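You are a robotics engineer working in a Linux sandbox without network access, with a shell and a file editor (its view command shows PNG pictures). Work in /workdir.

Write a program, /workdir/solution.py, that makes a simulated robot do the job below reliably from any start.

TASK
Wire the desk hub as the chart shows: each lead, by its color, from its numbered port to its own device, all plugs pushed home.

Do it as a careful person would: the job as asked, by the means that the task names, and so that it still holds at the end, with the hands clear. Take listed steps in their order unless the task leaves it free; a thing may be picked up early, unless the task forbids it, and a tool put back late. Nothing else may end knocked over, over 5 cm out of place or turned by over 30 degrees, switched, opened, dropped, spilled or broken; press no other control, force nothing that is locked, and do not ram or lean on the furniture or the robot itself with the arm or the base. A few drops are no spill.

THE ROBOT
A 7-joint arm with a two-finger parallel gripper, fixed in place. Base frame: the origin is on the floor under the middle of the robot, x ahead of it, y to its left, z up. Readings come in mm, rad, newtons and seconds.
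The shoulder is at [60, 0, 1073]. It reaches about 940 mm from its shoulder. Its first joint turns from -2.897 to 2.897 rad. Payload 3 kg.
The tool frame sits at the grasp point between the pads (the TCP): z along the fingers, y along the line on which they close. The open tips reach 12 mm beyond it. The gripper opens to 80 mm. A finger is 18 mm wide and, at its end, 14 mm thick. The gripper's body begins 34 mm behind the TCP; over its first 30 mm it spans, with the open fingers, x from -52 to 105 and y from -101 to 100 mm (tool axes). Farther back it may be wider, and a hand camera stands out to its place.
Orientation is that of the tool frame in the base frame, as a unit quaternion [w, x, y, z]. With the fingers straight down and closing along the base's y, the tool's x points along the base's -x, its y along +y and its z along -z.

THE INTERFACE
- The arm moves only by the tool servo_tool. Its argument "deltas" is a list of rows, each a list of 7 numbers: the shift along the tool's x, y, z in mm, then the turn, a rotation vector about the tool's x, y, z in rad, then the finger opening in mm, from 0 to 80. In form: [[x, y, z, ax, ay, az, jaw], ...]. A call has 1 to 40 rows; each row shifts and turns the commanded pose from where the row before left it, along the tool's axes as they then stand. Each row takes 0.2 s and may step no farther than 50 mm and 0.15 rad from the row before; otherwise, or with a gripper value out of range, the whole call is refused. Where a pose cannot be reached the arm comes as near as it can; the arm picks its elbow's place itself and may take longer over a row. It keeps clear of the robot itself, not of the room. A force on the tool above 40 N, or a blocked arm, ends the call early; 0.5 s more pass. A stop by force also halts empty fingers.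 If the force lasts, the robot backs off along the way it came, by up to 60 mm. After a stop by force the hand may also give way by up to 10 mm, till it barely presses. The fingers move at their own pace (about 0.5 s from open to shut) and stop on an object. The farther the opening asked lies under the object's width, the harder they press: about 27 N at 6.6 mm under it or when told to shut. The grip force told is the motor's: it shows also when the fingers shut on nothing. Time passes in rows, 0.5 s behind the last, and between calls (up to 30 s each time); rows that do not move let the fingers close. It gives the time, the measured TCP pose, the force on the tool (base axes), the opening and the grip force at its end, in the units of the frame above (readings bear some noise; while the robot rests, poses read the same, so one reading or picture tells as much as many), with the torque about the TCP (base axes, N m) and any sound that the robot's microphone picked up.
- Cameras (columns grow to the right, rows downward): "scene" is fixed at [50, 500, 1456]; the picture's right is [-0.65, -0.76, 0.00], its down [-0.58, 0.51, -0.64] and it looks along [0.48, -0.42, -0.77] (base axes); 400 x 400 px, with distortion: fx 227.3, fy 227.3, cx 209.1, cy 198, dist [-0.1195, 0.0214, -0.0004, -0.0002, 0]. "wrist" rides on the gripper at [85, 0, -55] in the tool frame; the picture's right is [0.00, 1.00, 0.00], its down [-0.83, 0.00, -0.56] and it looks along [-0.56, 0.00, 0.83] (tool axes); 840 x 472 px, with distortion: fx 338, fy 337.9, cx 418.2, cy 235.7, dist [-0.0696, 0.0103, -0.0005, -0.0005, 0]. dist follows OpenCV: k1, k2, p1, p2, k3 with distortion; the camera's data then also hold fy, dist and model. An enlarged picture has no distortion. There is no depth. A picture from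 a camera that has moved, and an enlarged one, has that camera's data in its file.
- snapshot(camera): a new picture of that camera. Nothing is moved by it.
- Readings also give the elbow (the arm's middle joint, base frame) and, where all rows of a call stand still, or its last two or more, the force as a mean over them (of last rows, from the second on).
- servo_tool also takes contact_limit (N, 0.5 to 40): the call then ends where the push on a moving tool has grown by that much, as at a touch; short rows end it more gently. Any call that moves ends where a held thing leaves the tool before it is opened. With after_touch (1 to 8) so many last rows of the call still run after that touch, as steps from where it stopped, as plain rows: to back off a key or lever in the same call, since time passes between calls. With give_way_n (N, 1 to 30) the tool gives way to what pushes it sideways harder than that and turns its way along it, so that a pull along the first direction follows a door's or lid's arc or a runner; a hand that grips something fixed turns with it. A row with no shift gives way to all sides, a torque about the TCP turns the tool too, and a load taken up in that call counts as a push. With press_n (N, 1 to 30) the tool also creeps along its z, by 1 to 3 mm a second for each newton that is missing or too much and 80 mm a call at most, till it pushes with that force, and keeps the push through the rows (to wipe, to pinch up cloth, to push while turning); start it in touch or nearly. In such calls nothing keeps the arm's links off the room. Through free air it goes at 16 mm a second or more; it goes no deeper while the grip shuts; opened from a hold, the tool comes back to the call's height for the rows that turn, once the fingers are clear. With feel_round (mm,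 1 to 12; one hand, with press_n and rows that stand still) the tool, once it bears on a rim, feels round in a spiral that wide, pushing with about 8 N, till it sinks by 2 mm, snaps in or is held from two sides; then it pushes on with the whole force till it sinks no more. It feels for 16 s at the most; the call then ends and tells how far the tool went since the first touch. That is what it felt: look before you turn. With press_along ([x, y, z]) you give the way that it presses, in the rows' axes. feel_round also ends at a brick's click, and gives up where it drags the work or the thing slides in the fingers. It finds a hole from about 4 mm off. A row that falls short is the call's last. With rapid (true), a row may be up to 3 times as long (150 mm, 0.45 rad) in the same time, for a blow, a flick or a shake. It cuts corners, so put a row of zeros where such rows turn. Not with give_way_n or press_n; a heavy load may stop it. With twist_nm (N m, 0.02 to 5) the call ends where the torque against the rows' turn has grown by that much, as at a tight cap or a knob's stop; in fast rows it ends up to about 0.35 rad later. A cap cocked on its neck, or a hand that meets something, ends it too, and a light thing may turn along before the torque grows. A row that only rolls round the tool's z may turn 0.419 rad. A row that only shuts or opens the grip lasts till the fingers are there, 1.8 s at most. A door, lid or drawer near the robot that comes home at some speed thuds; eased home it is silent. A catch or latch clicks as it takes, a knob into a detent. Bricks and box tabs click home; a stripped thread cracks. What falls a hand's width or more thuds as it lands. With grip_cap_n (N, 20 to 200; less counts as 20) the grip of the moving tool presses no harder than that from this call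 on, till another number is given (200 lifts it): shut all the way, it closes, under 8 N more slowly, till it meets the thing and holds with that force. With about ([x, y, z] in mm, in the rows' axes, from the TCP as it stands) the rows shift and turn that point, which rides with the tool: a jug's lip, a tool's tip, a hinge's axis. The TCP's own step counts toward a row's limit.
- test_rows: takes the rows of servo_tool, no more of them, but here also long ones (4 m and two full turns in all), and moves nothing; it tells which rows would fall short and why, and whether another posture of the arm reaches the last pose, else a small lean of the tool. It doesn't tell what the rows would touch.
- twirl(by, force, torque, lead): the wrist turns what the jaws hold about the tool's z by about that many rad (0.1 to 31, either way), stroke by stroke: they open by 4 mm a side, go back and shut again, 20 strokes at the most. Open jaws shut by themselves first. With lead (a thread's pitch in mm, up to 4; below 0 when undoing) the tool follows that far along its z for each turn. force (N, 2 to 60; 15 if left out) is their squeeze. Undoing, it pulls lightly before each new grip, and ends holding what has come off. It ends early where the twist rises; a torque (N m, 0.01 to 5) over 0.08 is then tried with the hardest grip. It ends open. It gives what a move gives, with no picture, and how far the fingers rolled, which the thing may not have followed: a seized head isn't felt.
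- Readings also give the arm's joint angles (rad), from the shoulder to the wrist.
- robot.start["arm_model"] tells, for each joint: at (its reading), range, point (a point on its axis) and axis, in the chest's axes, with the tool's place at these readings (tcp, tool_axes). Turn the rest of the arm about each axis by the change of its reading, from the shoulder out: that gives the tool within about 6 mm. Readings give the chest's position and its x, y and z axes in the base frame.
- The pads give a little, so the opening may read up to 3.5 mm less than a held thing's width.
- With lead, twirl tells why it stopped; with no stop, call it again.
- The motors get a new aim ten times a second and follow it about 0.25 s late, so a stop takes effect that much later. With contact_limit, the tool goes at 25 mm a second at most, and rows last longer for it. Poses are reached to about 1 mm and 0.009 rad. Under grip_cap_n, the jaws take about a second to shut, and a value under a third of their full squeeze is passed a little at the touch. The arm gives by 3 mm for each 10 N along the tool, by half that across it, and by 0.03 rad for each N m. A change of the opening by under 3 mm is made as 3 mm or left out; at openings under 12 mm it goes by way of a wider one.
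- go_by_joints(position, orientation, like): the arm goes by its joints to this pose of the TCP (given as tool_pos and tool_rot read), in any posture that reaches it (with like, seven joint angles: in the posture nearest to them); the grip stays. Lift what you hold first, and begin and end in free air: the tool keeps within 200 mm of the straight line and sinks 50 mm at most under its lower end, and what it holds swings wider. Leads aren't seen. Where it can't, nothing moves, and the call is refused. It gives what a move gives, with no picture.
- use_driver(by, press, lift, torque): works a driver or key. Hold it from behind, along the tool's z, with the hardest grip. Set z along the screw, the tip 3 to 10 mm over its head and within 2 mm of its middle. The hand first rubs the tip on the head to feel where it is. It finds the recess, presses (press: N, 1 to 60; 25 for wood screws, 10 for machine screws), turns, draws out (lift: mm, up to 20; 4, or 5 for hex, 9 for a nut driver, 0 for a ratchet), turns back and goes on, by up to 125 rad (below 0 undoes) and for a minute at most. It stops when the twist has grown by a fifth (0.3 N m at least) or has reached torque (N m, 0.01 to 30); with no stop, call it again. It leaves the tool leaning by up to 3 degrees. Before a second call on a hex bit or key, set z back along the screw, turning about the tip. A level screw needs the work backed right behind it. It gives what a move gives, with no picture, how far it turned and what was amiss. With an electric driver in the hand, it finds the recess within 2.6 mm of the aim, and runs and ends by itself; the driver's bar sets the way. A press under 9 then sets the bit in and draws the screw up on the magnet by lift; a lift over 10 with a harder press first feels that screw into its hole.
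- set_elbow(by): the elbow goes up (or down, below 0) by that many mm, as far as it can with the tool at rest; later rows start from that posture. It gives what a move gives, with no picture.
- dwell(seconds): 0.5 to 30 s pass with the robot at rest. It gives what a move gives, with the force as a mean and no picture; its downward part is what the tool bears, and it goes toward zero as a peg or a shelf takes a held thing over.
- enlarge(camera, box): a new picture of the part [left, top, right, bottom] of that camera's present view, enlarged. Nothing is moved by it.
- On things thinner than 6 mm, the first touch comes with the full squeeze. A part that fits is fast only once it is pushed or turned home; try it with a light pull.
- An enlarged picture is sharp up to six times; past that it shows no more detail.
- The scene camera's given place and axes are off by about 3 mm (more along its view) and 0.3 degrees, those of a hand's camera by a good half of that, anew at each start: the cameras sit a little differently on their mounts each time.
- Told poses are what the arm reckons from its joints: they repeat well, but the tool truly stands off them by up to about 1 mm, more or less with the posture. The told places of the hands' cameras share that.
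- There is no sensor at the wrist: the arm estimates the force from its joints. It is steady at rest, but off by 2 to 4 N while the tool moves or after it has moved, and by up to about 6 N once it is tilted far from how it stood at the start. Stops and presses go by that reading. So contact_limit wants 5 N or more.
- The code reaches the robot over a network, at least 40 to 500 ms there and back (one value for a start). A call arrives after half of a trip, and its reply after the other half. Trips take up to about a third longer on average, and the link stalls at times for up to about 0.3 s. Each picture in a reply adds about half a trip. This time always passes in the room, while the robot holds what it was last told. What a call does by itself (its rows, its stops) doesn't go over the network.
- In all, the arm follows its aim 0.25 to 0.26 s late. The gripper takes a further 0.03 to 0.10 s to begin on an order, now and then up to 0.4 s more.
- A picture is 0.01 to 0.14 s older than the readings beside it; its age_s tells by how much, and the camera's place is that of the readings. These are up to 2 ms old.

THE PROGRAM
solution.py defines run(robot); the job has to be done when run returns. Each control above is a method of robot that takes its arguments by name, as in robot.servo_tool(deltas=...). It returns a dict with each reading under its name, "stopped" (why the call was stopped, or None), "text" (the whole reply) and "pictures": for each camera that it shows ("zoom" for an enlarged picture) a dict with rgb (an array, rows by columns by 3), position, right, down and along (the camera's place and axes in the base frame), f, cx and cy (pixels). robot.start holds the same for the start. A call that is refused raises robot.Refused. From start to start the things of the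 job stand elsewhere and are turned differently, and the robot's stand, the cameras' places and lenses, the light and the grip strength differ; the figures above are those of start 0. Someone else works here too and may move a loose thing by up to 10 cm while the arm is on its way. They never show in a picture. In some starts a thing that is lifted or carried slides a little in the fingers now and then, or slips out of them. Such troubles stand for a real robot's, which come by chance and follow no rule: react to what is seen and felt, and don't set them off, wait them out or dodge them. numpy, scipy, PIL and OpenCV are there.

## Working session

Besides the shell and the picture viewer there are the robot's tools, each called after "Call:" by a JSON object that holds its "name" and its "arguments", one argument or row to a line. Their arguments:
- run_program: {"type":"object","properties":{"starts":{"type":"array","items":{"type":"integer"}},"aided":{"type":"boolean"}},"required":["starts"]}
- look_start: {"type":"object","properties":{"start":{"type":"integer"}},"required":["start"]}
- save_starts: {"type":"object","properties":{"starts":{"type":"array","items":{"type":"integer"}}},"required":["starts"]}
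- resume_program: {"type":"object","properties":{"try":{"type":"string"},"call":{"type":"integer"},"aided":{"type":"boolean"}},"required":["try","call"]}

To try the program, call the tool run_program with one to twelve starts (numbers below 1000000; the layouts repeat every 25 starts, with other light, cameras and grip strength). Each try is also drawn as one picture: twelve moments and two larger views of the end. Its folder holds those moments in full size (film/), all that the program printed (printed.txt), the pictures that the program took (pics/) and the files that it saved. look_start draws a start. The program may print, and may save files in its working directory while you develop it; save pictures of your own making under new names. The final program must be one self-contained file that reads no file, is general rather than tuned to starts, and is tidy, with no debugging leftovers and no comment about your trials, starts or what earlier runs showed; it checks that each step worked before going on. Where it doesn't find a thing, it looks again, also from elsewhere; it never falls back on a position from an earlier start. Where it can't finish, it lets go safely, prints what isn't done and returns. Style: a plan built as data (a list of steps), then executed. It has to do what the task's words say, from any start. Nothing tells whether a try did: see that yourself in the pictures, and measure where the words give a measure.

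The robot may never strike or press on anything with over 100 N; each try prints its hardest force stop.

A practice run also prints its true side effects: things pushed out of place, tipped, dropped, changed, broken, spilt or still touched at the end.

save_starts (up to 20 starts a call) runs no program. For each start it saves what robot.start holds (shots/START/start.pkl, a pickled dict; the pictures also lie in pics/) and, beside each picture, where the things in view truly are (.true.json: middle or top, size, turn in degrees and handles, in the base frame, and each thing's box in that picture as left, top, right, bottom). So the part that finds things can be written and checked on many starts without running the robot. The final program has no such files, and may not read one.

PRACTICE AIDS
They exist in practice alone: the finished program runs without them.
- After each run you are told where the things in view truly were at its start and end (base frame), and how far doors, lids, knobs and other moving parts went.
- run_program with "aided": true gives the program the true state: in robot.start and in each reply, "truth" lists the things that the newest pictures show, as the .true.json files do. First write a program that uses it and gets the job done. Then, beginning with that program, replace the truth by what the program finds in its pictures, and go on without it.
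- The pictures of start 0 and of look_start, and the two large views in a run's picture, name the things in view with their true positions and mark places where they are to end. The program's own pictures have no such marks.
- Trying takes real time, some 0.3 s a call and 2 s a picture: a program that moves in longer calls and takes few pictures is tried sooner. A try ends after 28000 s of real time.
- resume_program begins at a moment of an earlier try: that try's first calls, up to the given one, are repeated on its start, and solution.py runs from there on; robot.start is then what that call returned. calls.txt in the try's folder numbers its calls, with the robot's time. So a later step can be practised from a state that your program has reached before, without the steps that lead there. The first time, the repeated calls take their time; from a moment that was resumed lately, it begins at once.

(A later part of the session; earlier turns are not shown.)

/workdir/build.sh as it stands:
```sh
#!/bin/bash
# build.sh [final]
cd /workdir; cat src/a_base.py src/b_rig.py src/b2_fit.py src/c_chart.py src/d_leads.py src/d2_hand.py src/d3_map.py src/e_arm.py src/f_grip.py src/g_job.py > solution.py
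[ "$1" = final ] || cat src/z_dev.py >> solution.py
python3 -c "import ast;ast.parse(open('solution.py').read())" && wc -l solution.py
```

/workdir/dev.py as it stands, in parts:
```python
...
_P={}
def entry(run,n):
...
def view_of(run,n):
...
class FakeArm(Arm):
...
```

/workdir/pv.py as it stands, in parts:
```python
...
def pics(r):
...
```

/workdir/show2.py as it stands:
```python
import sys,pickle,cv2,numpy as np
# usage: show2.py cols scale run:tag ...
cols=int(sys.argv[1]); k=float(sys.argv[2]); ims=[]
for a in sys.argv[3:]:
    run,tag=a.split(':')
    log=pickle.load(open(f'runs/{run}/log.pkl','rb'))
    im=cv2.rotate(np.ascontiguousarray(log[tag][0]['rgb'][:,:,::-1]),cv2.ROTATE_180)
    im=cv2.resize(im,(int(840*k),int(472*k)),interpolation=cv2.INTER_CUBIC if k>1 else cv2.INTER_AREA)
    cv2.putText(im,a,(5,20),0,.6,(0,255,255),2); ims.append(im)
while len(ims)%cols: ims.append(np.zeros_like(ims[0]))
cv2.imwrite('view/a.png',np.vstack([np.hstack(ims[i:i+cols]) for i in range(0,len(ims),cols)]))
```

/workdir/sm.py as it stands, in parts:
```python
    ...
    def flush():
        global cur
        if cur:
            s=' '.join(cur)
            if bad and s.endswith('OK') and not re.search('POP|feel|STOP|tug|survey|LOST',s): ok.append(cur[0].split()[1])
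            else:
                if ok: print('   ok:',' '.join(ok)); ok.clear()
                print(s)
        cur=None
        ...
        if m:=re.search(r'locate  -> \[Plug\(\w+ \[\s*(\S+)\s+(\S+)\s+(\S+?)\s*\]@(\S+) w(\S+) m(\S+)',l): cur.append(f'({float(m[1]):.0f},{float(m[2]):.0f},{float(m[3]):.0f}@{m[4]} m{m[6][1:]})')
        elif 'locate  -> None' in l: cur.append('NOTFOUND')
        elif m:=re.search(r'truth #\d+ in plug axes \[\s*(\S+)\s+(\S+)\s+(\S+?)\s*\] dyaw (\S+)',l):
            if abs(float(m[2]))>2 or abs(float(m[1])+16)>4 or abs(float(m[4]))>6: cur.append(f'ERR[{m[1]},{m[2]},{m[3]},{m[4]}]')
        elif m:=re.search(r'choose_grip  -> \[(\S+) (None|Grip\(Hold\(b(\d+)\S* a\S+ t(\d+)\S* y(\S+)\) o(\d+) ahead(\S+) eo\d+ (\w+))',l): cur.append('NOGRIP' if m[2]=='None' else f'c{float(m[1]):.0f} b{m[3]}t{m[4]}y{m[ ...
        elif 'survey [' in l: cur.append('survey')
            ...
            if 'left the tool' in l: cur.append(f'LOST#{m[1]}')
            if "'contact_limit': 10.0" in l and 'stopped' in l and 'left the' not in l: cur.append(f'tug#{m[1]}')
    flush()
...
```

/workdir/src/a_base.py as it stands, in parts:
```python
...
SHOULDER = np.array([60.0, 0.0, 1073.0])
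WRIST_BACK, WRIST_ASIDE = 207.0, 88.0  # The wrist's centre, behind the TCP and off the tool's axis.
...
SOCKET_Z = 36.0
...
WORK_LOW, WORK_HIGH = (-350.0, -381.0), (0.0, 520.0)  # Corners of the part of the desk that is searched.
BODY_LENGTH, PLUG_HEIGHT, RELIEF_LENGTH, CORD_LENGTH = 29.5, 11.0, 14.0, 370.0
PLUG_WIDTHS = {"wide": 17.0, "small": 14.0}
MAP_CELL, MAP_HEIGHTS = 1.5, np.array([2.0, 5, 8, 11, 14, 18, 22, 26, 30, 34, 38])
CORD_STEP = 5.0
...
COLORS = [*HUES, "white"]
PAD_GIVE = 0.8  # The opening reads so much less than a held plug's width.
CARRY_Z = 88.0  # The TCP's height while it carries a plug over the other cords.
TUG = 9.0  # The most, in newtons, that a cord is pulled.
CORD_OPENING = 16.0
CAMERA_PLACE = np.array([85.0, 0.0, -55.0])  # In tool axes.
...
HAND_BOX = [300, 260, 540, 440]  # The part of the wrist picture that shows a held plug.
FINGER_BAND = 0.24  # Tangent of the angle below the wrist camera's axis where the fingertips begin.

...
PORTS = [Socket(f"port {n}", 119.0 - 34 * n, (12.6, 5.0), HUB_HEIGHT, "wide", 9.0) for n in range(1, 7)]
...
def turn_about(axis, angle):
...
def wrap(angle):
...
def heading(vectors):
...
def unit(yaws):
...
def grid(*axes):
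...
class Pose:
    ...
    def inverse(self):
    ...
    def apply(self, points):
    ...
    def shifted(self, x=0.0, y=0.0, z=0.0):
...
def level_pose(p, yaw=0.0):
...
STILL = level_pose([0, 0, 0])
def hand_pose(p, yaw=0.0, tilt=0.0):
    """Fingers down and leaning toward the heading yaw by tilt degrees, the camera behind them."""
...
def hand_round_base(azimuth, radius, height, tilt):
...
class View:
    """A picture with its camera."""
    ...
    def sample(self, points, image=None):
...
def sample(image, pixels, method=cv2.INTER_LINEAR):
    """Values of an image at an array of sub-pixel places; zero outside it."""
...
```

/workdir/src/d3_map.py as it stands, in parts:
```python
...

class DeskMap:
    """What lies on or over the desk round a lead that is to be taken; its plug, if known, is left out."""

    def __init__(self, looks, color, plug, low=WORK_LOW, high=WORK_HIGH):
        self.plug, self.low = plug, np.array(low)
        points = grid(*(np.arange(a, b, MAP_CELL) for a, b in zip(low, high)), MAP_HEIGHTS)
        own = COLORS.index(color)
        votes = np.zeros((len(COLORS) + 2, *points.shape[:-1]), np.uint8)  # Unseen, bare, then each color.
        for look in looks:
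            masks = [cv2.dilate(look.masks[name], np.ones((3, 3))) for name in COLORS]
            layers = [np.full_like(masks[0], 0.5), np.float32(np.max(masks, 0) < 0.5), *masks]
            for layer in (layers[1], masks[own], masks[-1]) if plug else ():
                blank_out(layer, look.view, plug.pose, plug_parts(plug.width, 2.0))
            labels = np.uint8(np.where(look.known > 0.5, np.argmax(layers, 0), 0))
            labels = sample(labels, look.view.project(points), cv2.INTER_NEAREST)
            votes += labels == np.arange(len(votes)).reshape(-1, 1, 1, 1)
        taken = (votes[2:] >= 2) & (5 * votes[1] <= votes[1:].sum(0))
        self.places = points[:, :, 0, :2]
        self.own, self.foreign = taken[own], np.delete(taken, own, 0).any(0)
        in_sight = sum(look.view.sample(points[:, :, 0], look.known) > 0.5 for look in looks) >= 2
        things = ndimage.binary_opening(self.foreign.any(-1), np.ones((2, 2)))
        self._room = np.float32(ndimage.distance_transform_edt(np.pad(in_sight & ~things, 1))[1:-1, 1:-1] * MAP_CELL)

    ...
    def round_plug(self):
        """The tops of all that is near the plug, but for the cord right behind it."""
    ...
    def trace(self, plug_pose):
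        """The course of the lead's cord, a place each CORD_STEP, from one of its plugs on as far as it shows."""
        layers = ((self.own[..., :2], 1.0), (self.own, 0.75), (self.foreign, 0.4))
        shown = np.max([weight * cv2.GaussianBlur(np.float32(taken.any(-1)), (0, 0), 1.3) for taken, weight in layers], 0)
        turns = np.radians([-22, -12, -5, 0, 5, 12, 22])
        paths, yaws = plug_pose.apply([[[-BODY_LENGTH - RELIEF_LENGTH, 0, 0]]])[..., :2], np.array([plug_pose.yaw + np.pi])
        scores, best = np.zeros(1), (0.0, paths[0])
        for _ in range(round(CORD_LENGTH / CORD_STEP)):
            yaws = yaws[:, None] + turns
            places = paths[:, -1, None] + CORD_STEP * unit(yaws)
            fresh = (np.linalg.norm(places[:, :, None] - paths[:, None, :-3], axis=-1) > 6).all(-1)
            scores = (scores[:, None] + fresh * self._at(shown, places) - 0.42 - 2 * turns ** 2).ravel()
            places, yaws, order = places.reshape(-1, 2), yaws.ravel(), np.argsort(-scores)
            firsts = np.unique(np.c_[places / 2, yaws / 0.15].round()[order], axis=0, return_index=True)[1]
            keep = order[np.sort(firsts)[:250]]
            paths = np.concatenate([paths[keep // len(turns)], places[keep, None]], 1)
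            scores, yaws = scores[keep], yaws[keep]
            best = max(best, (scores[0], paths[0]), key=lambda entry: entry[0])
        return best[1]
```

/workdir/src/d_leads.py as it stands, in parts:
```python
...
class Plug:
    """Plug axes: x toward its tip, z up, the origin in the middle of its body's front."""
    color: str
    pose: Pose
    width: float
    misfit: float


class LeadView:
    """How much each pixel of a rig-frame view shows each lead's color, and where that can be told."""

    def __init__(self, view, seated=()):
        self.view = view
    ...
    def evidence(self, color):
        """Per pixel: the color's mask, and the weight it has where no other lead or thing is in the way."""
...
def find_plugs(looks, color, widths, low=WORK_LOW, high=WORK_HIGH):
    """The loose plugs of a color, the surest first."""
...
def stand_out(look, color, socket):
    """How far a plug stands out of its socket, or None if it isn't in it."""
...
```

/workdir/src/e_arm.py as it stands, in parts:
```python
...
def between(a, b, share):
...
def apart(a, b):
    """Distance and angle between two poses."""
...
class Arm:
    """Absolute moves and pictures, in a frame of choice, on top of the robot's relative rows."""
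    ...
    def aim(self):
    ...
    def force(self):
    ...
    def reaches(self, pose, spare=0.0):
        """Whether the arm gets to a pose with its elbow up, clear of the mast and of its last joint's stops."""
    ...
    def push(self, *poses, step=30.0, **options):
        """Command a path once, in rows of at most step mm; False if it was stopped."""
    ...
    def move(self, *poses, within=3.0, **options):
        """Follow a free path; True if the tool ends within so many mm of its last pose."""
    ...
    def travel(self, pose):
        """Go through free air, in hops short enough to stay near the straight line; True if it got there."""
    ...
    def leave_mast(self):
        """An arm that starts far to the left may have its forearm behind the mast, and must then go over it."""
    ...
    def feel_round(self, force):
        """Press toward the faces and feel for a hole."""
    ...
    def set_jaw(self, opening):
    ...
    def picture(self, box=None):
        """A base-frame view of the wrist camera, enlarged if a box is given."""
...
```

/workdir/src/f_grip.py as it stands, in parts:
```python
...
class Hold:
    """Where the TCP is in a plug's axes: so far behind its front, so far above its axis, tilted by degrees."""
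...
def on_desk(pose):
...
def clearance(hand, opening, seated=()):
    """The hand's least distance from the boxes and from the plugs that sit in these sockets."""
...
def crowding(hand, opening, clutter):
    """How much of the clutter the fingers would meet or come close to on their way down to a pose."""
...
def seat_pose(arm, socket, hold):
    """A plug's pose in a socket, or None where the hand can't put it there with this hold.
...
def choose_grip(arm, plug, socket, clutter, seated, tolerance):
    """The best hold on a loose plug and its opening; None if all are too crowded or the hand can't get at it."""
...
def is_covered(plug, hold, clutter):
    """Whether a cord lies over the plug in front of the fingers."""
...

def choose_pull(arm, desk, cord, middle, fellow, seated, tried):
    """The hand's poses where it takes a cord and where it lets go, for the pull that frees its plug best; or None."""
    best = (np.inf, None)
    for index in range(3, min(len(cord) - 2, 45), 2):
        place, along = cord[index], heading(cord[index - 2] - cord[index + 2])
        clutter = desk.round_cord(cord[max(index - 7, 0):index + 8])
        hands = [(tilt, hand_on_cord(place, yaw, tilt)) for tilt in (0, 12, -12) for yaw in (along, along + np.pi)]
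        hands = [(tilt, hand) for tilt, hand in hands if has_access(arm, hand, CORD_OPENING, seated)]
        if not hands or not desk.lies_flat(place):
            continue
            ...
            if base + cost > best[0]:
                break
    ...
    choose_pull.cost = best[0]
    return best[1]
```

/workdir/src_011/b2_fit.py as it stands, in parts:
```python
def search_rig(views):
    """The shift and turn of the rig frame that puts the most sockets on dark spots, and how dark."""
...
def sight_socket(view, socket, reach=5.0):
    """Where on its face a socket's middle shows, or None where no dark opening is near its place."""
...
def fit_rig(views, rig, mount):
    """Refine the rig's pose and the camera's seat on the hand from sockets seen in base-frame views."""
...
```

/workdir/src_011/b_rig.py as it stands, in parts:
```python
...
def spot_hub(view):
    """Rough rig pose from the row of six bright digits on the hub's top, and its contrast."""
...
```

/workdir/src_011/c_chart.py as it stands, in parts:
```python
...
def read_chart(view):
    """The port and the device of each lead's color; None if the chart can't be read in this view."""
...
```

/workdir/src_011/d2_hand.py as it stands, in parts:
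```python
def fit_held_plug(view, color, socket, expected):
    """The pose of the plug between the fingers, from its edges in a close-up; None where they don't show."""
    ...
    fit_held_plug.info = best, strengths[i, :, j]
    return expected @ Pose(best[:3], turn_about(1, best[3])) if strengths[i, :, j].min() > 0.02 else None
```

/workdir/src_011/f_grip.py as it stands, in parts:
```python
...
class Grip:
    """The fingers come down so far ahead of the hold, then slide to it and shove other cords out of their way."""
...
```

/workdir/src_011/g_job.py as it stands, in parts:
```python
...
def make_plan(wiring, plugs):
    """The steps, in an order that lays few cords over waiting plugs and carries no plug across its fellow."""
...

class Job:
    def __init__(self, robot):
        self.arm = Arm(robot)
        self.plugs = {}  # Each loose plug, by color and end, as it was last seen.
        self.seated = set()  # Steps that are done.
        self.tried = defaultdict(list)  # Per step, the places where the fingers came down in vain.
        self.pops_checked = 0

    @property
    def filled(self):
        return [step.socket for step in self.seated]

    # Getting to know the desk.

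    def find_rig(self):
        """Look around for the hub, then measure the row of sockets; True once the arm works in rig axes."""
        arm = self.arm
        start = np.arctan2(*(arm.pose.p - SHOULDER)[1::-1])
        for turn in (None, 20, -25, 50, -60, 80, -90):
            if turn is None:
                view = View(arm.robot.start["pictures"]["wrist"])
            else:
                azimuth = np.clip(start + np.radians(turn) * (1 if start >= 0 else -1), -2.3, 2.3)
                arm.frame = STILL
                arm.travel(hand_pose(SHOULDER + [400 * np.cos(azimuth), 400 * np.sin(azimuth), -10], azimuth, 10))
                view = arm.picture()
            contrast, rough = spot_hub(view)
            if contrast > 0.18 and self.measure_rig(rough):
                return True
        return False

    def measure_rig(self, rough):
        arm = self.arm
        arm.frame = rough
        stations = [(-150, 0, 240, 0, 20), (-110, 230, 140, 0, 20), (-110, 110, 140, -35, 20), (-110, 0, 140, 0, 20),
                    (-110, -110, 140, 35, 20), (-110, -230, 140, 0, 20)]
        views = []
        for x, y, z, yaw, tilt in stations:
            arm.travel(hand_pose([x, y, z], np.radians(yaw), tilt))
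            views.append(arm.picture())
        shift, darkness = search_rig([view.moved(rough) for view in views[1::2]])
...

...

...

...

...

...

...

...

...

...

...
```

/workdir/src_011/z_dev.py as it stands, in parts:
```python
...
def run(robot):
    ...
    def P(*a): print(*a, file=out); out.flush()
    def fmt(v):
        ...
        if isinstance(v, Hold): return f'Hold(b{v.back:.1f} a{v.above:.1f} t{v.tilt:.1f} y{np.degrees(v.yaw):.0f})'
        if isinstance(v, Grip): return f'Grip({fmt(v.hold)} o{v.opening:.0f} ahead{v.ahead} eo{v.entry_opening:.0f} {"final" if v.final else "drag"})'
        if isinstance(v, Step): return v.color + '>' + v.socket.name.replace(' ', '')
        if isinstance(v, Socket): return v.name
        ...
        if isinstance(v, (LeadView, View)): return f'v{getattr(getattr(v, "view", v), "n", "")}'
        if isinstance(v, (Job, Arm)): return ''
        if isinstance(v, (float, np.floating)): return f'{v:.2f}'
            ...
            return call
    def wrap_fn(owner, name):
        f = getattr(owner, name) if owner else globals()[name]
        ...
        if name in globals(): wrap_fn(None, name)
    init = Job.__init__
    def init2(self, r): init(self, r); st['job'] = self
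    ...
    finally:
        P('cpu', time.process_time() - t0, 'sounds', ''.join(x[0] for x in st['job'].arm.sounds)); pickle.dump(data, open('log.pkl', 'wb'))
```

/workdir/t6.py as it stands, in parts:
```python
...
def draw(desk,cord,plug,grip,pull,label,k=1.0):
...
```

View /workdir/view/a.png

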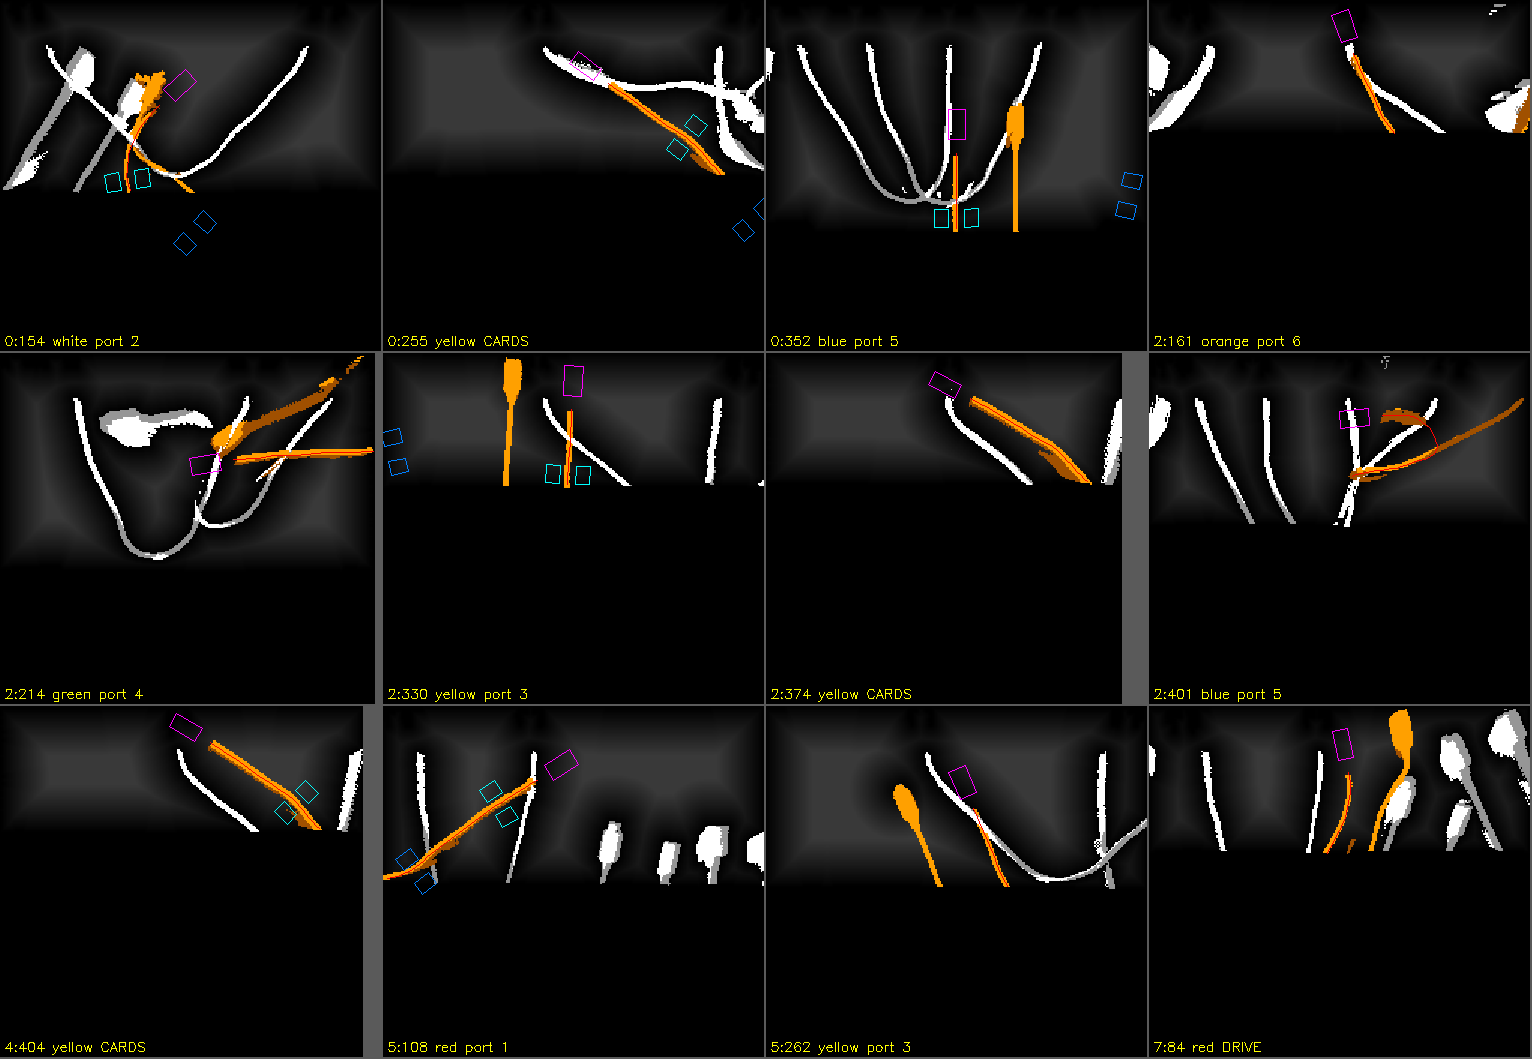

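```bash
cd /workdir && python3 - <<'EOF'
old=open('src/g_job.py').read()
head=old[:old.index('class Job:')]
new=head+'''class Job:
    def __init__(self, robot):
        self.arm = Arm(robot)
        self.plugs = {}  # Each loose plug, by color and end, as it was last seen.
        self.seated = set()  # Steps that are done.
        self.setbacks = Counter()  # Per step, how often its plug was too hard to get at.
        self.pulled = defaultdict(list)  # Per step, the places where its cord was taken.
        self.pops_checked = 0

    @property
    def filled(self):
        return [step.socket for step in self.seated]

    # Getting to know the desk.

    def find_rig(self):
        """Look around for the hub, then measure the row of sockets; True once the arm works in rig axes."""
        arm = self.arm
        arm.leave_mast()
        start = heading(arm.pose.p - SHOULDER)
        for turn in (None, 20, -25, 50, -60, -95, -130, 90):
            if turn is None:
                view = View(arm.robot.start["pictures"]["wrist"])
            else:
                azimuth = np.clip(start + np.radians(turn) * (1 if start >= 0 else -1), -2.3, 1.8)
                arm.frame = STILL
                arm.travel(hand_round_base(azimuth, 400, 1063, 10))
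                view = arm.picture()
            contrast, rough = spot_hub(view)
            if contrast > 0.18 and self.measure_rig(rough):
                return True
        return False

    def measure_rig(self, rough):
        arm = self.arm
        arm.frame = rough
        stations = [(-150, 0, 240, 0, 20), (-110, 230, 140, 0, 20), (-110, 110, 140, -35, 20), (-110, 0, 140, 0, 20),
                    (-110, -110, 140, 35, 20), (-110, -230, 140, 0, 20)]
        views = []
        for x, y, z, yaw, tilt in stations:
            arm.travel(hand_pose([x, y, z], np.radians(yaw), tilt))
            views.append(arm.picture())
        shift, darkness = search_rig([view.moved(rough) for view in views[1::2]])
        if darkness < 0.25:
            return False
        arm.frame = rough @ shift
        for _ in range(2):
            arm.frame, arm.mount, seen = fit_rig(views, arm.frame, arm.mount)
        return len(seen) >= 10

    def read_wiring(self):
        for x, y, z, tilt in ((-190, 0, 330, 40), (-130, 50, 330, 42), (-130, -50, 300, 45), (-220, 0, 360, 35)):
            self.arm.travel(hand_pose([x, y, z], 0, tilt))
            wiring = read_chart(self.arm.look())
            if wiring:
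                return wiring
        return None

    def look_from(self, x, y, z, target_x):
        """A view of the desk with the camera at about this place, moved into the arm's range if need be."""
        arm = self.arm
        outward = np.r_[(arm.frame.R.T @ (arm.frame.apply([x, y, z]) - SHOULDER))[:2], 0]
        ways = (outward / np.linalg.norm(outward), np.array([0, 1, 0]))
        for shift, way in product(sorted(range(-300, 200, 10), key=abs), ways):
            place = [x, y, z] + shift * way
            tilt = np.clip(np.degrees(np.arctan2(target_x - place[0], z)) - 24, -15, 25)
            station = hand_pose(place, 0, tilt) @ level_pose(-CAMERA_PLACE)
            station = station.shifted(z=max(0, 155 - station.p[2]) if station.p[0] > -70 else 0)
            if station.apply([[0, 0, 0], [0, 0, -WRIST_BACK]])[:, 0].max() < 15 and arm.reaches(station, 15):
                arm.travel(station)
                break
        return arm.look()

    def sweep(self, rows, lanes):
        """Views of the desk from high up, row by row."""
        if self.arm.jaw < 70:
            self.arm.set_jaw(80)
        lanes = sorted(lanes, reverse=bool(self.arm.pose.p[1] > np.mean(lanes)))
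        return [LeadView(self.look_from(x, y, 285, x + 100), self.filled)
                for i, x in enumerate(rows) for y in lanes[::(-1) ** i]]

    def survey(self, rows):
        """Look over the whole desk and note where the loose plugs are; returns the views."""
        looks = self.sweep(rows, np.linspace(-320, 380, 6))
        for color in COLORS:
            self.note_plugs(looks, color, WORK_LOW, WORK_HIGH)
        return looks

    def note_plugs(self, looks, color, low, high):
        """Find a lead's loose plugs, tell them apart by width and former place, and return them."""
        loose = [(color, end) for end in PLUG_WIDTHS if all(step.plug != (color, end) for step in self.seated)]
        plugs = loose and find_plugs(looks, color, [PLUG_WIDTHS[end] for _, end in loose], low, high)[:len(loose)]
        if not plugs:
            return {}

        def doubt(plug, key):
            moved = np.linalg.norm(plug.pose.p - self.plugs[key].pose.p) if key in self.plugs else np.inf
            return abs(plug.width - PLUG_WIDTHS[key[1]]) + min(moved / 15, 1.5)

        pairs = zip(*linear_sum_assignment([[doubt(plug, key) for key in loose] for plug in plugs]))
        found = {loose[j]: plugs[i] for i, j in pairs}
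        self.plugs.update(found)
        return found

    def expect(self, step, pose):
        """Note where a step's plug should lie after it was moved."""
        self.plugs[step.plug] = Plug(step.color, on_desk(pose), step.socket.plug_width, 0.0)

    def locate(self, step):
        """Look closely at a step's plug, or search the desk for it; returns it, or None, and the last views."""
        survey = None
        for _ in range(5):
            if step.plug not in self.plugs:
                if survey:
                    break
                survey = self.survey((-150, -320))
                continue
            x, y, _ = place = self.plugs[step.plug].middle
            side = 90 if self.arm.pose.p[1] > y else -90
            looks = [LeadView(self.look_from(x + dx, y + dy, 205, x - 5), self.filled)
                     for dx, dy in ((-115, side), (-30, 0), (-115, -side))]
            plug = self.note_plugs(looks, step.color, *desk_round(place, 180)).get(step.plug)
            if not plug:
                del self.plugs[step.plug]
            elif np.linalg.norm(plug.middle - place) < 45:
                return plug, looks
        return None, survey or looks

    def other_end(self, step):
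        """The pose of the other plug of a step's lead, or None if it isn't known."""
        poses = [level_pose(done.socket.centre) for done in self.seated if done.color == step.color]
        poses += [plug.pose for key, plug in self.plugs.items() if key[0] == step.color and key != step.plug]
        return poses[0] if poses else None

    def check_seats(self):
        """Look at the plugs that were put in; strike off those that are gone and push home those that came loose."""
        sounds = self.arm.sounds
        self.pops_checked = sounds["pop"]
        lanes = np.linspace(-255, 255, 4)[::-1 if self.arm.pose.p[1] > 0 else 1]
        gaps = {}
        for lane in lanes:
            steps = [step for step in self.seated if min(lanes, key=lambda y: abs(y - step.socket.y + 1)) == lane]
            if steps:
                look = LeadView(self.look_from(-55, lane, 225, -30))
                gaps.update({step: stand_out(look, step.color, step.socket) for step in steps})
        for step in [step for step, gap in gaps.items() if gap is None]:
            self.seated.remove(step)
            self.expect(step, level_pose([-40, step.socket.y, 0]))
        for step in sorted(self.seated, key=gaps.get, reverse=True)[:3]:
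            snap_missing = sounds["snap"] - sounds["pop"] < len(self.seated)
            if gaps[step] > (1.5 if snap_missing else 5.5) and not self.reseat(step, gaps[step]):
                self.seated.remove(step)
        return gaps

    # Getting at a plug.

    def connect(self, step):
        """One attempt at a step: take the plug and push it home, or else bring it to a better place."""
        arm = self.arm
        plug, looks = self.locate(step)
        if not plug:
            self.draw_out(step, None, looks)
            return False
        clutter = DeskMap(looks, step.color, plug, *desk_round(plug.middle, 110)).round_plug()
        tolerance = 2.0 ** max(self.setbacks[step] - 1, 0)
        grip = choose_grip(arm, plug, step.socket, clutter, self.filled, tolerance)
        if not grip:
            self.setbacks[step] += 1
            self.draw_out(step, plug, looks + self.sweep([-320], plug.middle[1] + np.array([-140, 0, 140])))
            return False
        hold, opening = grip
        place = on_desk(plug.pose)
        if not (self.hover(place @ hold.hand, opening) and self.is_still_there(plug) and self.grasp(place @ hold.hand)):
            self.setbacks[step] += 1
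            self.let_go(opening)
            return False
        x, _, z = place.inverse().apply(arm.pose.p)
        hold = Hold(-x, z, hold.tilt)
        if self.holds(PLUG_HEIGHT):
            self.turn_over(step, hold, place)
        elif not self.holds(step.socket.plug_width):
            self.let_go(opening)
        else:
            if is_covered(plug, hold, clutter):
                place = place @ level_pose([-32, 0, 0])
                arm.push(arm.aim.shifted(*place.R @ [-32, 0, 1.5]), step=8, contact_limit=TUG)
            if self.plug_in(step, hold):
                self.seated.add(step)
                del self.plugs[step.plug]
                self.let_go(step.socket.plug_width + 5)
                return True
            self.lay_down(step, hold, place)
        return False

    def draw_out(self, step, plug, looks):
        """Pull a plug by its cord to where it can be taken. One that is hidden is traced from the other end."""
        arm, other = self.arm, self.other_end(step)
        if not plug and not other:
            return
        desk = DeskMap(looks, step.color, plug, WORK_LOW, WORK_HIGH)
        pose, cord = (plug.pose, desk.trace(plug.pose)) if plug else desk.trace_back(other)
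        pull = choose_pull(arm, desk, pose, cord, other, self.filled, self.pulled[step])
        if not pull:
            return
        start, end = pull
        self.pulled[step].append(start.apply([0, 0, 12])[:2])
        if self.hover(start, CORD_OPENING) and self.grasp(start) and 0.8 < arm.width < 7:
            arm.push(start.shifted(z=8), end.shifted(z=8), step=5, contact_limit=0.8 * TUG)
            self.expect(step, on_desk(arm.pose) @ on_desk(start).inverse() @ pose)
            arm.push(arm.aim.shifted(z=-5), contact_limit=6)
        self.let_go(CORD_OPENING)

    def hover(self, hand, opening):
        self.arm.travel(hand.shifted(z=130))
        self.arm.jaw = opening
        return self.arm.move(hand.shifted(z=65))

    def is_still_there(self, plug):
        top = plug.pose.apply(grid(np.linspace(-BODY_LENGTH + 4, -4, 6), [-3, 0, 3], [5]))
        look = LeadView(self.arm.look())
        mask, weight, _ = look.view.sample(top, look.evidence(plug.color)).T
        return (weight * (1 - mask)).mean() < 0.4

    def grasp(self, hand):
        """Lower the fingers to a pose on the desk and shut them; False if they didn't get there."""
        arm = self.arm
        if not arm.move(hand.shifted(z=16), step=15, within=1.2):
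            return False
        arm.push(hand, step=2, contact_limit=6)
        lacking = arm.pose.p[2] - hand.p[2]
        if lacking > 2.8:
            return False
        if arm.reading["stopped"]:
            arm.push(hand.shifted(z=max(lacking, 0) + 0.6))
        arm.set_jaw(0)
        return True

    def holds(self, width):
        return abs(self.arm.width + PAD_GIVE - width) < 1.0

    def lay_down(self, step, hold, place):
        arm, hand = self.arm, place @ hold.hand
        if arm.width > 1:
            self.carry(arm.aim.shifted(z=CARRY_Z - arm.aim.p[2]), hand.shifted(z=CARRY_Z - hand.p[2]))
            arm.push(arm.aim.shifted(z=hand.p[2] + 0.5 - arm.aim.p[2]), step=4, contact_limit=6)
        self.expect(step, arm.pose @ hold.hand.inverse())
        self.let_go(max(arm.width + 8, 14))

    def turn_over(self, step, hold, place):
        """Tip a plug that stands on its edge onto its face, by letting it go aslant just over the desk."""
        arm, over = self.arm, place.shifted(z=44)
        self.setbacks[step] += 1
        aslant = over @ Pose(np.zeros(3), turn_about(0, (-1) ** self.setbacks[step] * np.radians(47))) @ hold.hand
        if clearance(aslant, 30, self.filled) > 5:
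            arm.move(over @ hold.hand, aslant, step=12, contact_limit=TUG)
        arm.set_jaw(30)
        arm.move(over.shifted(z=30) @ hold.hand)
        self.let_go(30)

    def let_go(self, opening):
        """Open the fingers and draw the hand up and away from the faces."""
        arm = self.arm
        arm.set_jaw(max(opening, arm.width))
        up = arm.aim.shifted(x=-8 if arm.aim.p[2] > SOCKET_Z else 0, z=30)
        arm.move(up, step=10)
        arm.move(Pose(np.array([min(up.p[0] - 20, -70), up.p[1], 150]), up.R))
        arm.set_jaw(80)

    # Putting a plug in.

    def carry(self, *poses):
        """Take the held plug along a path; False if it slips out or its cord holds it back."""
        arm = self.arm
        for pose in poses:
            for _ in range(3):
                start = arm.aim
                if arm.move(pose, step=20, contact_limit=TUG):
                    break
                if arm.width < 9:
                    return False
                if np.linalg.norm(arm.force) > 0.8 * TUG:
                    arm.push(between(arm.aim, start, min(1, 30 / (apart(arm.aim, start)[0] + 1))), step=10)
            else:
                return False
        return True

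    def plug_in(self, step, hold):
        """Carry the held plug to its socket and push it home; True once it has snapped in."""
        arm, socket = self.arm, step.socket
        seat = seat_pose(arm, socket, hold) or level_pose(socket.centre)
        raised = Pose(np.array([min(arm.aim.p[0], -85), arm.aim.p[1], CARRY_Z]), arm.aim.R)
        before = seat.shifted(x=-65) @ hold.hand
        if not self.carry(arm.aim.shifted(z=14), raised, before.shifted(z=CARRY_Z - before.p[2]),
                          seat.shifted(x=-33, z=22) @ hold.hand):
            return False
        for attempt in range(3):
            if not (self.carry(seat.shifted(x=-33, z=-7) @ hold.hand) and self.holds(socket.plug_width)):
                break
            home = self.line_up(step, seat, hold)
            if not home:
                break
            arm.move(home.shifted(x=-socket.tip - 4), step=8, within=0.7)
            if self.push_home(home, socket, always_feel=attempt > 0):
                return True
            arm.push(arm.aim.shifted(x=-25), step=4)
        if arm.width > 1:
            arm.move(arm.aim.shifted(x=-30, z=20), step=12, contact_limit=TUG)
        return False

    def line_up(self, step, seat, hold):
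        """The hand's pose with the plug home, from a close-up of plug and socket; None if the plug is held askew."""
        arm, socket = self.arm, step.socket
        view, expected = arm.look(HAND_BOX), arm.pose @ hold.hand.inverse()
        held, middle = fit_held_plug(view, step.color, socket, expected), sight_socket(view, socket, 3.0)
        if not held:
            return None
        slip = expected.inverse() @ held
        home = Pose(seat.p if middle is None else (seat.p + 2 * middle) / 3, seat.R) @ held.inverse() @ arm.pose
        straight = abs(slip.p[0]) < 8 and abs(slip.p[2]) < 4 and apart(slip, STILL)[1] < np.radians(8)
        return home if straight and clearance(home, socket.plug_width) > 0.5 else None

    def push_home(self, home, socket, always_feel):
        """Push gently, feel for the socket if the tip is on its rim, then push firmly; True once the plug snaps in."""
        arm, snaps = self.arm, self.arm.sounds["snap"]
        rest = arm.force[0]
        arm.push(home.shifted(x=1), step=2, contact_limit=11)
        if arm.sounds["snap"] == snaps and (always_feel or arm.pose.p[0] < home.p[0] - socket.tip + 3.5):
            arm.feel_round(10)
        for depth in (6, 11):
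            if arm.sounds["snap"] == snaps and rest - arm.force[0] < 27:
                goal = Pose(np.r_[home.p[0] + depth, arm.aim.p[1:]], home.R)
                arm.push(goal, step=2, contact_limit=min(32 - (rest - arm.force[0]), 32))
        if arm.sounds["snap"] > snaps and arm.force[0] < -7:
            arm.push(arm.aim.shifted(x=0.17 * (arm.force[0] + 5)))
        return arm.sounds["snap"] > snaps

    def reseat(self, step, gap):
        """Take a plug that stands out of its socket and push it home; False if the fingers didn't get it."""
        arm, hold, opening = self.arm, Hold(26, 8, 29), step.socket.plug_width + 5
        home = (seat_pose(arm, step.socket, hold) or level_pose(step.socket.centre)) @ hold.hand
        arm.travel(home.shifted(x=-45, z=110))
        arm.jaw = opening
        if arm.move(home.shifted(x=-gap - 5, z=35)) and arm.move(home.shifted(x=-gap), step=4, contact_limit=6):
            arm.set_jaw(0)
            arm.push(home.shifted(x=9), step=2, contact_limit=28)
            arm.push(arm.aim.shifted(x=min(0.17 * (arm.force[0] + 5), 0)))
        pushed = self.holds(step.socket.plug_width)
        self.let_go(opening)
        return pushed

    def execute(self, plan):
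        """Go through the plan, coming back to steps that failed or came undone; returns those still open."""
        failures, waiting = Counter(), list(plan)
        for _ in range(2 * len(plan)):
            step = min(waiting, key=failures.__getitem__)
            if not any(self.connect(step) for _ in range(4)):
                failures[step] += 1
            if self.arm.sounds["pop"] > self.pops_checked or len(self.seated) == len(plan):
                self.check_seats()
            waiting = [step for step in plan if step not in self.seated]
            if all(failures[step] >= 3 for step in waiting):
                break
        return waiting


def run(robot):
    job = Job(robot)
    wiring = job.find_rig() and job.read_wiring()
    if not wiring:
        print("Not done: the hub or its chart was not found; no lead is plugged in.")
        return
    job.survey([-255])
    missing = job.execute(make_plan(wiring, job.plugs))
    job.look_from(-230, 0, 330, -60)
    print("Not done: " + "; ".join(map(str, missing)) if missing else "All six leads are plugged in.")
'''
open('src/g_job.py','w').write(new)

def sub(f,a,b):
    s=open(f).read(); assert s.count(a)==1,(f,a,s.count(a)); open(f,'w').write(s.replace(a,b))
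sub('src/d_leads.py','''    misfit: float

''','''    misfit: float

    @property
    def middle(self):
        return self.pose.apply([-BODY_LENGTH / 2, 0, 0])

''')
sub('src/d3_map.py','''class DeskMap:''','''def desk_round(place, reach):
    """The corners of the searched part of the desk within reach of a place."""
    return np.maximum(place[:2] - reach, WORK_LOW), np.minimum(place[:2] + reach, WORK_HIGH)


def cord_start(plug_pose):
    return plug_pose.apply([-BODY_LENGTH - RELIEF_LENGTH, 0, 0])[:2]


class DeskMap:''')
sub('src/d3_map.py','color, plug, low=WORK_LOW, high=WORK_HIGH):','color, plug, low, high):')
sub('src/d3_map.py','''        paths, yaws = plug_pose.apply([[[-BODY_LENGTH - RELIEF_LENGTH, 0, 0]]])[..., :2], np.array([plug_pose.yaw + np.pi])''','''        paths, yaws = cord_start(plug_pose)[None, None], np.array([plug_pose.yaw + np.pi])''')
sub('src/d3_map.py','''        return best[1]
''','''        return best[1]

    def trace_back(self, other_pose):
        """The likely pose of a hidden plug and the course of its cord, from the lead's other plug."""
        cord = self.trace(other_pose)
        yaw = heading(cord[-1] - cord[-5]) if len(cord) > 4 else other_pose.yaw + np.pi
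        hidden = CORD_STEP * np.arange(1, CORD_LENGTH / CORD_STEP + 2 - len(cord))
        cord = np.vstack([cord, cord[-1] + hidden[:, None] * unit(yaw)])[::-1]
        return level_pose([*cord[0] + (BODY_LENGTH + RELIEF_LENGTH) * unit(yaw), 0], yaw), cord
''')
sub('src/f_grip.py','''def choose_pull(arm, desk, cord, middle, fellow, seated, tried):''','''def choose_pull(arm, desk, plug_pose, cord, other_pose, seated, tried):''')
sub('src/f_grip.py','''    best = (np.inf, None)
''','''    middle, fellow = plug_pose.apply([-BODY_LENGTH / 2, 0, 0])[:2], other_pose and cord_start(other_pose)
    best = (np.inf, None)
''')
sub('src/d2_hand.py','''    return expected @ Pose(best[:3], turn_about(1, best[3]))''','''    return expected @ Pose(best[:3] - [0, 0, EDGE_BLOOM], turn_about(1, best[3]))''')
sub('src/a_base.py','''FINGER_BAND =''','''EDGE_BLOOM = 0.4  # A held plug's edges show so much too high.
FINGER_BAND =''')

z=open('src/z_dev.py').read()
z=z.replace('''        if isinstance(v, Grip): return f'Grip({fmt(v.hold)} o{v.opening:.0f} ahead{v.ahead} eo{v.entry_opening:.0f} {"final" if v.final else "drag"})'\n''','')
z=z.replace("(Job, Arm)","(Job, Arm, DeskMap)")
a=z.index("    def wrap_fn"); b=z.index("    init = Job.__init__")
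z=z[:a]+'''    def draw(desk, plug, cord, hands, label, k=1.0):
        im = np.zeros(desk.own.shape[:2] + (3,), np.uint8) + np.uint8(np.clip(desk._room, 0, 48) * 1.2)[..., None]
        im[desk.foreign.any(-1)] = (150, 150, 150); im[desk.foreign[..., 4:].any(-1)] = (255, 255, 255); im[desk.own.any(-1)] = (160, 80, 0); im[desk.own[..., :2].any(-1)] = (255, 160, 0)
        im = cv2.resize(im, None, fx=MAP_CELL * k, fy=MAP_CELL * k, interpolation=cv2.INTER_NEAREST)
        poly = lambda pts, c, cl=True: cv2.polylines(im, [np.int32(((np.asarray(pts)[..., :2] - desk.low) * k)[..., ::-1])], cl, c, 1)
        if cord is not None: poly(cord, (255, 0, 0), False)
        poly(plug.apply([[0, 8, 0], [0, -8, 0], [-29.5, -8, 0], [-29.5, 8, 0]]), (255, 0, 255))
        for (pose, o), c in zip(hands, ((0, 255, 0), (0, 200, 255))):
            for sg in (-1, 1): poly(pose.apply([[a, sg * b, 12] for a, b in ((-9, o / 2), (9, o / 2), (9, o / 2 + 14), (-9, o / 2 + 14))]), c)
        im = np.ascontiguousarray(im[::-1, ::-1]); cv2.putText(im, label, (4, im.shape[0] - 6), 0, .45, (255, 255, 0), 1)
        data.append(dict(n=st['n'], kind='map' if cord is not None else 'gripmap', png=cv2.imencode('.png', im[:, :, ::-1])[1]))
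    def wrap_fn(owner, name):
        f = getattr(owner, name) if owner else globals()[name]
        def g(*a, **k):
            loud = name in LOUD
            if name == 'connect' and a[0].arm.reading['clock'] > 1500: raise TimeoutError('dev time limit')
            if name == 'connect': st['step'] = a[1]
            if loud: P(f'{"" if name == "connect" else "  "}> #{st["n"]} {name}', fmt(a))
            if name == 'plug_in': st['ctx'] = dict(color=a[1].color, socket=a[1].socket.name, hold=(a[2].back, a[2].above, a[2].tilt))
            r = f(*a, **k); extra = ''
            if name == 'sight_socket':
                if len(a) > 2: P('    socket off', None if r is None else r - a[1].centre)
                return r
            if name == 'round_plug': st['desk'] = a[0]; return r
            if name == 'choose_pull':
                extra = f'cost {raw[name].cost:.1f} len {len(a[3])}'; draw(a[1], a[2], a[3], [(h, 16) for h in r or ()], f'{st["n"]} {fmt(st["step"])} {extra}')
            if name == 'choose_grip':
                extra = f'tol {a[5]}' + (f' crowd {crowding(on_desk(a[1].pose) @ r[0].hand, r[1], a[3]):.1f}' if r else '')
                draw(st['desk'], a[1].pose, None, [(on_desk(a[1].pose) @ r[0].hand, r[1])] if r else [], f'{st["n"]} {fmt(st["step"])}')
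            if name == 'fit_held_plug':
                b, s = raw[name].info; extra = f'slip {b[:3]} pitch {np.degrees(b[3]):.1f} edges {s.min():.2f}'
            P(f'  < #{st["n"]} {name}', fmt(a[1:3]) if name in ('note_plugs',) else '', '->', fmt(r), extra)
            if name == 'measure_rig': P('  rig', fmt(a[0].arm.frame), 'mount', a[0].arm.mount.p)
            if name == 'locate':
                nm = f'{a[1].color} {a[1].socket.end} plug'
                if nm in st['truth']:
                    n, t = st['truth'][nm]; fr = a[0].arm.frame
                    if r[0]: P(f'    truth #{n} in plug axes', r[0].pose.inverse().apply(fr.inverse().apply(t['centre'])), 'dyaw', round(np.degrees(wrap(np.radians(t.get('yaw', 0) + 90) - fr.yaw - r[0].pose.yaw)), 1), 'tilt', t.get('tilt'))
                    else: P(f'    truth #{n} at', fr.inverse().apply(t['centre']))
                if r[0]: data.append(dict(n=st['n'], kind='locate', color=a[1].color, plug=(r[0].pose.p, r[0].pose.R, r[0].width)))
            return r
        if owner: setattr(owner, name, g)
        else: raw[name] = f; g.__dict__ = f.__dict__; globals()[name] = g
    LOUD = ('connect', 'plug_in', 'lay_down', 'survey', 'turn_over', 'reseat', 'draw_out', 'park'); raw = {}
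    for name in ('find_rig', 'measure_rig', 'read_wiring', 'survey', 'note_plugs', 'locate', 'connect', 'grasp', 'is_still_there', 'draw_out', 'lay_down', 'plug_in', 'push_home', 'check_seats', 'line_up', 'reseat', 'turn_over', 'carry', 'park'):
        if hasattr(Job, name): wrap_fn(Job, name)
    wrap_fn(DeskMap, 'round_plug')
    for name in ('choose_grip', 'choose_pull', 'is_covered', 'fit_held_plug', 'sight_socket', 'spot_hub', 'search_rig', 'make_plan'):
        if name in globals(): wrap_fn(None, name)
'''+z[b:]
z=z.replace("''.join(x[0] for x in st['job'].arm.sounds)","dict(st['job'].arm.sounds)")
open('src/z_dev.py','w').write(z)

s=open('sm.py').read()
a=s.index("        elif m:=re.search(r'choose_grip"); b=s.index("        elif m:=re.search(r'> #\\d+ (plug_in")
s=s[:a]+'''        elif m:=re.search(r'choose_grip  -> (None|\\[Hold\\(b(\\d+)\\S* a\\S+ t(\\d+)\\S* y(\\S+)\\) (\\d+))',l): cur.append('NOGRIP' if m[1]=='None' else f'b{m[2]}t{m[3]}y{m[4]}o{m[5]}c'+l.split()[-1])
        elif m:=re.search(r'#(\\d+) choose_pull  -> (.*) cost (\\S+)',l): cur.append(f'PULL#{m[1]} '+re.sub(r'\\[\\s*(-?\\d+)\\.\\d*\\s+(-?\\d+)\\.\\d*\\s+\\S+\\s*\\]',r'\\1,\\2',m[2])+' c'+m[3])
        elif 'survey [' in l: cur.append('survey')
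        elif 'is_still_there  -> False' in l: cur.append('MOVED')
        elif 'is_covered  -> True' in l: cur.append('cov')
        elif m:=re.search(r'grasp  -> (\\w+)',l): cur.append('w'+w if m[1]=='True' else f'blocked z{z}')
        elif m:=re.search(r'fit_held_plug .*slip \\[\\s*(\\S+)\\s+(\\S+)\\s+(\\S+?)\\s*\\] pitch (\\S+) edges (\\S+)',l):
            v=[float(x) for x in m.groups()]
            if abs(v[0])>3.5 or abs(v[1])>1.2 or abs(v[2]-.4)>1.5 or abs(v[3])>3.5 or v[4]<.03: cur.append('H[%.0f,%.1f,%.1f,p%.0f,e%.2f]'%tuple(v))
        elif 'line_up  -> None' in l: cur.append('ASKEW')
        elif 'push_home  -> False' in l: cur.append('MISS')
        elif 'carry  -> False' in l: cur.append('CARRYFAIL')
        elif m:=re.search(r'truth #\\d+ at (.*)',l): cur.append('true'+m[1])
'''+s[b:]
s=s.replace("'locate  -> None'","'locate  -> [None'").replace('''"'contact_limit': 10.0" in l''','''re.search("'contact_limit': (9.0|7.2)",l)''').replace("survey|LOST","survey|LOST|H\\[|MISS")
open('sm.py','w').write(s)
open('mp.py','w').write('''import sys,pickle,cv2,numpy as np
# mp.py RUN cols start[:n] ... ; -g for grip maps
run,cols=sys.argv[1],int(sys.argv[2]); kind='gripmap' if '-g' in sys.argv else 'map'; ims=[]
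for a in [a for a in sys.argv[3:] if a[0]!='-']:
    s,*ns=a.split(':'); E=[e for e in pickle.load(open(f'runs/{run}_start{s}/log.pkl','rb')) if e['kind']==kind]
    if ns: E=[min((e for e in E if e['n']>=int(n)),key=lambda e:e['n']) for n in ns]
    for e in E:
        im=cv2.imdecode(e['png'],1); cv2.putText(im,s,(4,16),0,.5,(0,255,255),1); ims.append(im)
h=max(i.shape[0] for i in ims); w=max(i.shape[1] for i in ims)
ims=[np.pad(i,((0,h-i.shape[0]+2),(0,w-i.shape[1]+2),(0,0)),constant_values=90) for i in ims]
while len(ims)%cols: ims.append(np.zeros_like(ims[0]))
im=np.vstack([np.hstack(ims[i:i+cols]) for i in range(0,len(ims),cols)]); k=min(1,1500/im.shape[1])
cv2.imwrite('view/a.png',cv2.resize(im,None,fx=k,fy=k,interpolation=cv2.INTER_AREA))
''')
EOF
./build.sh && python3 -m pyflakes solution.py 2>/dev/null | head; cat > t7.py <<'EOF'
from dev import *
import types
# offline smoke test of pull planning on a first survey
run='011_start0'; L=open(f'runs/{run}/log.txt').read()
ns=[int(x) for x in re.findall(r'v(\d+)',re.findall(r'note_plugs \[\[(.*?)\]',L)[0])]
looks=[LeadView(view_of(run,k)) for k in ns]; arm=FakeArm(Pose(*entry(run,ns[0])[1]['frame']))
for c in ('red','green'):
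    pl=find_plugs(looks,c,[14,17]); t=time.time()
    desk=DeskMap(looks,c,pl[0],WORK_LOW,WORK_HIGH); cord=desk.trace(pl[0].pose); t1=time.time()
    p=choose_pull(arm,desk,pl[0].pose,cord,pl[1].pose,[],[]); print(len(cord),p and [h.p for h in p],choose_pull.cost,t1-t,time.time()-t1)
    desk=DeskMap(looks,c,None,WORK_LOW,WORK_HIGH); pose,cord=desk.trace_back(pl[1].pose); print(pose.p,pl[0].pose.p,len(cord))
    d=DeskMap(looks,c,pl[0],*desk_round(pl[0].middle,110)); print(choose_grip(arm,pl[0],PORTS[0],d.round_plug(),[],1))
vs=[view_of(run,k).moved(arm.frame.inverse()) for k in sorted(_P[run] if 0 else pv.pics(run))[:7]]
print(fit_rig(vs,arm.frame,STILL)[0].p,arm.frame.p)
EOF
python3 t7.py
```

```text
1491 solution.py
75 [array([-128.4 ,   39.36,   12.9 ]), array([-165.9 ,   46.86,   12.9 ])] 1.1122711867191277 1.1739065647125244 0.5558695793151855
[-86.37  25.74   0.  ] [-72.47  22.22   5.44] 75
(Hold(back=20, above=np.float64(9.75449273936192), tilt=20, yaw=np.float64(0.0)), 31.0)
75 [array([-103.03, -259.3 ,   12.9 ]), array([-170.53, -296.8 ,   12.9 ])] 4.500620154739102 0.9989180564880371 0.5496737957000732
[ -59.27 -274.48    0.  ] [ -55.32 -292.96    5.89] 75
(Hold(back=20, above=np.float64(9.75449273936192), tilt=20, yaw=np.float64(0.0)), 31.0)
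[646.85 348.57 740.19] [646.59 350.24 740.17]
```

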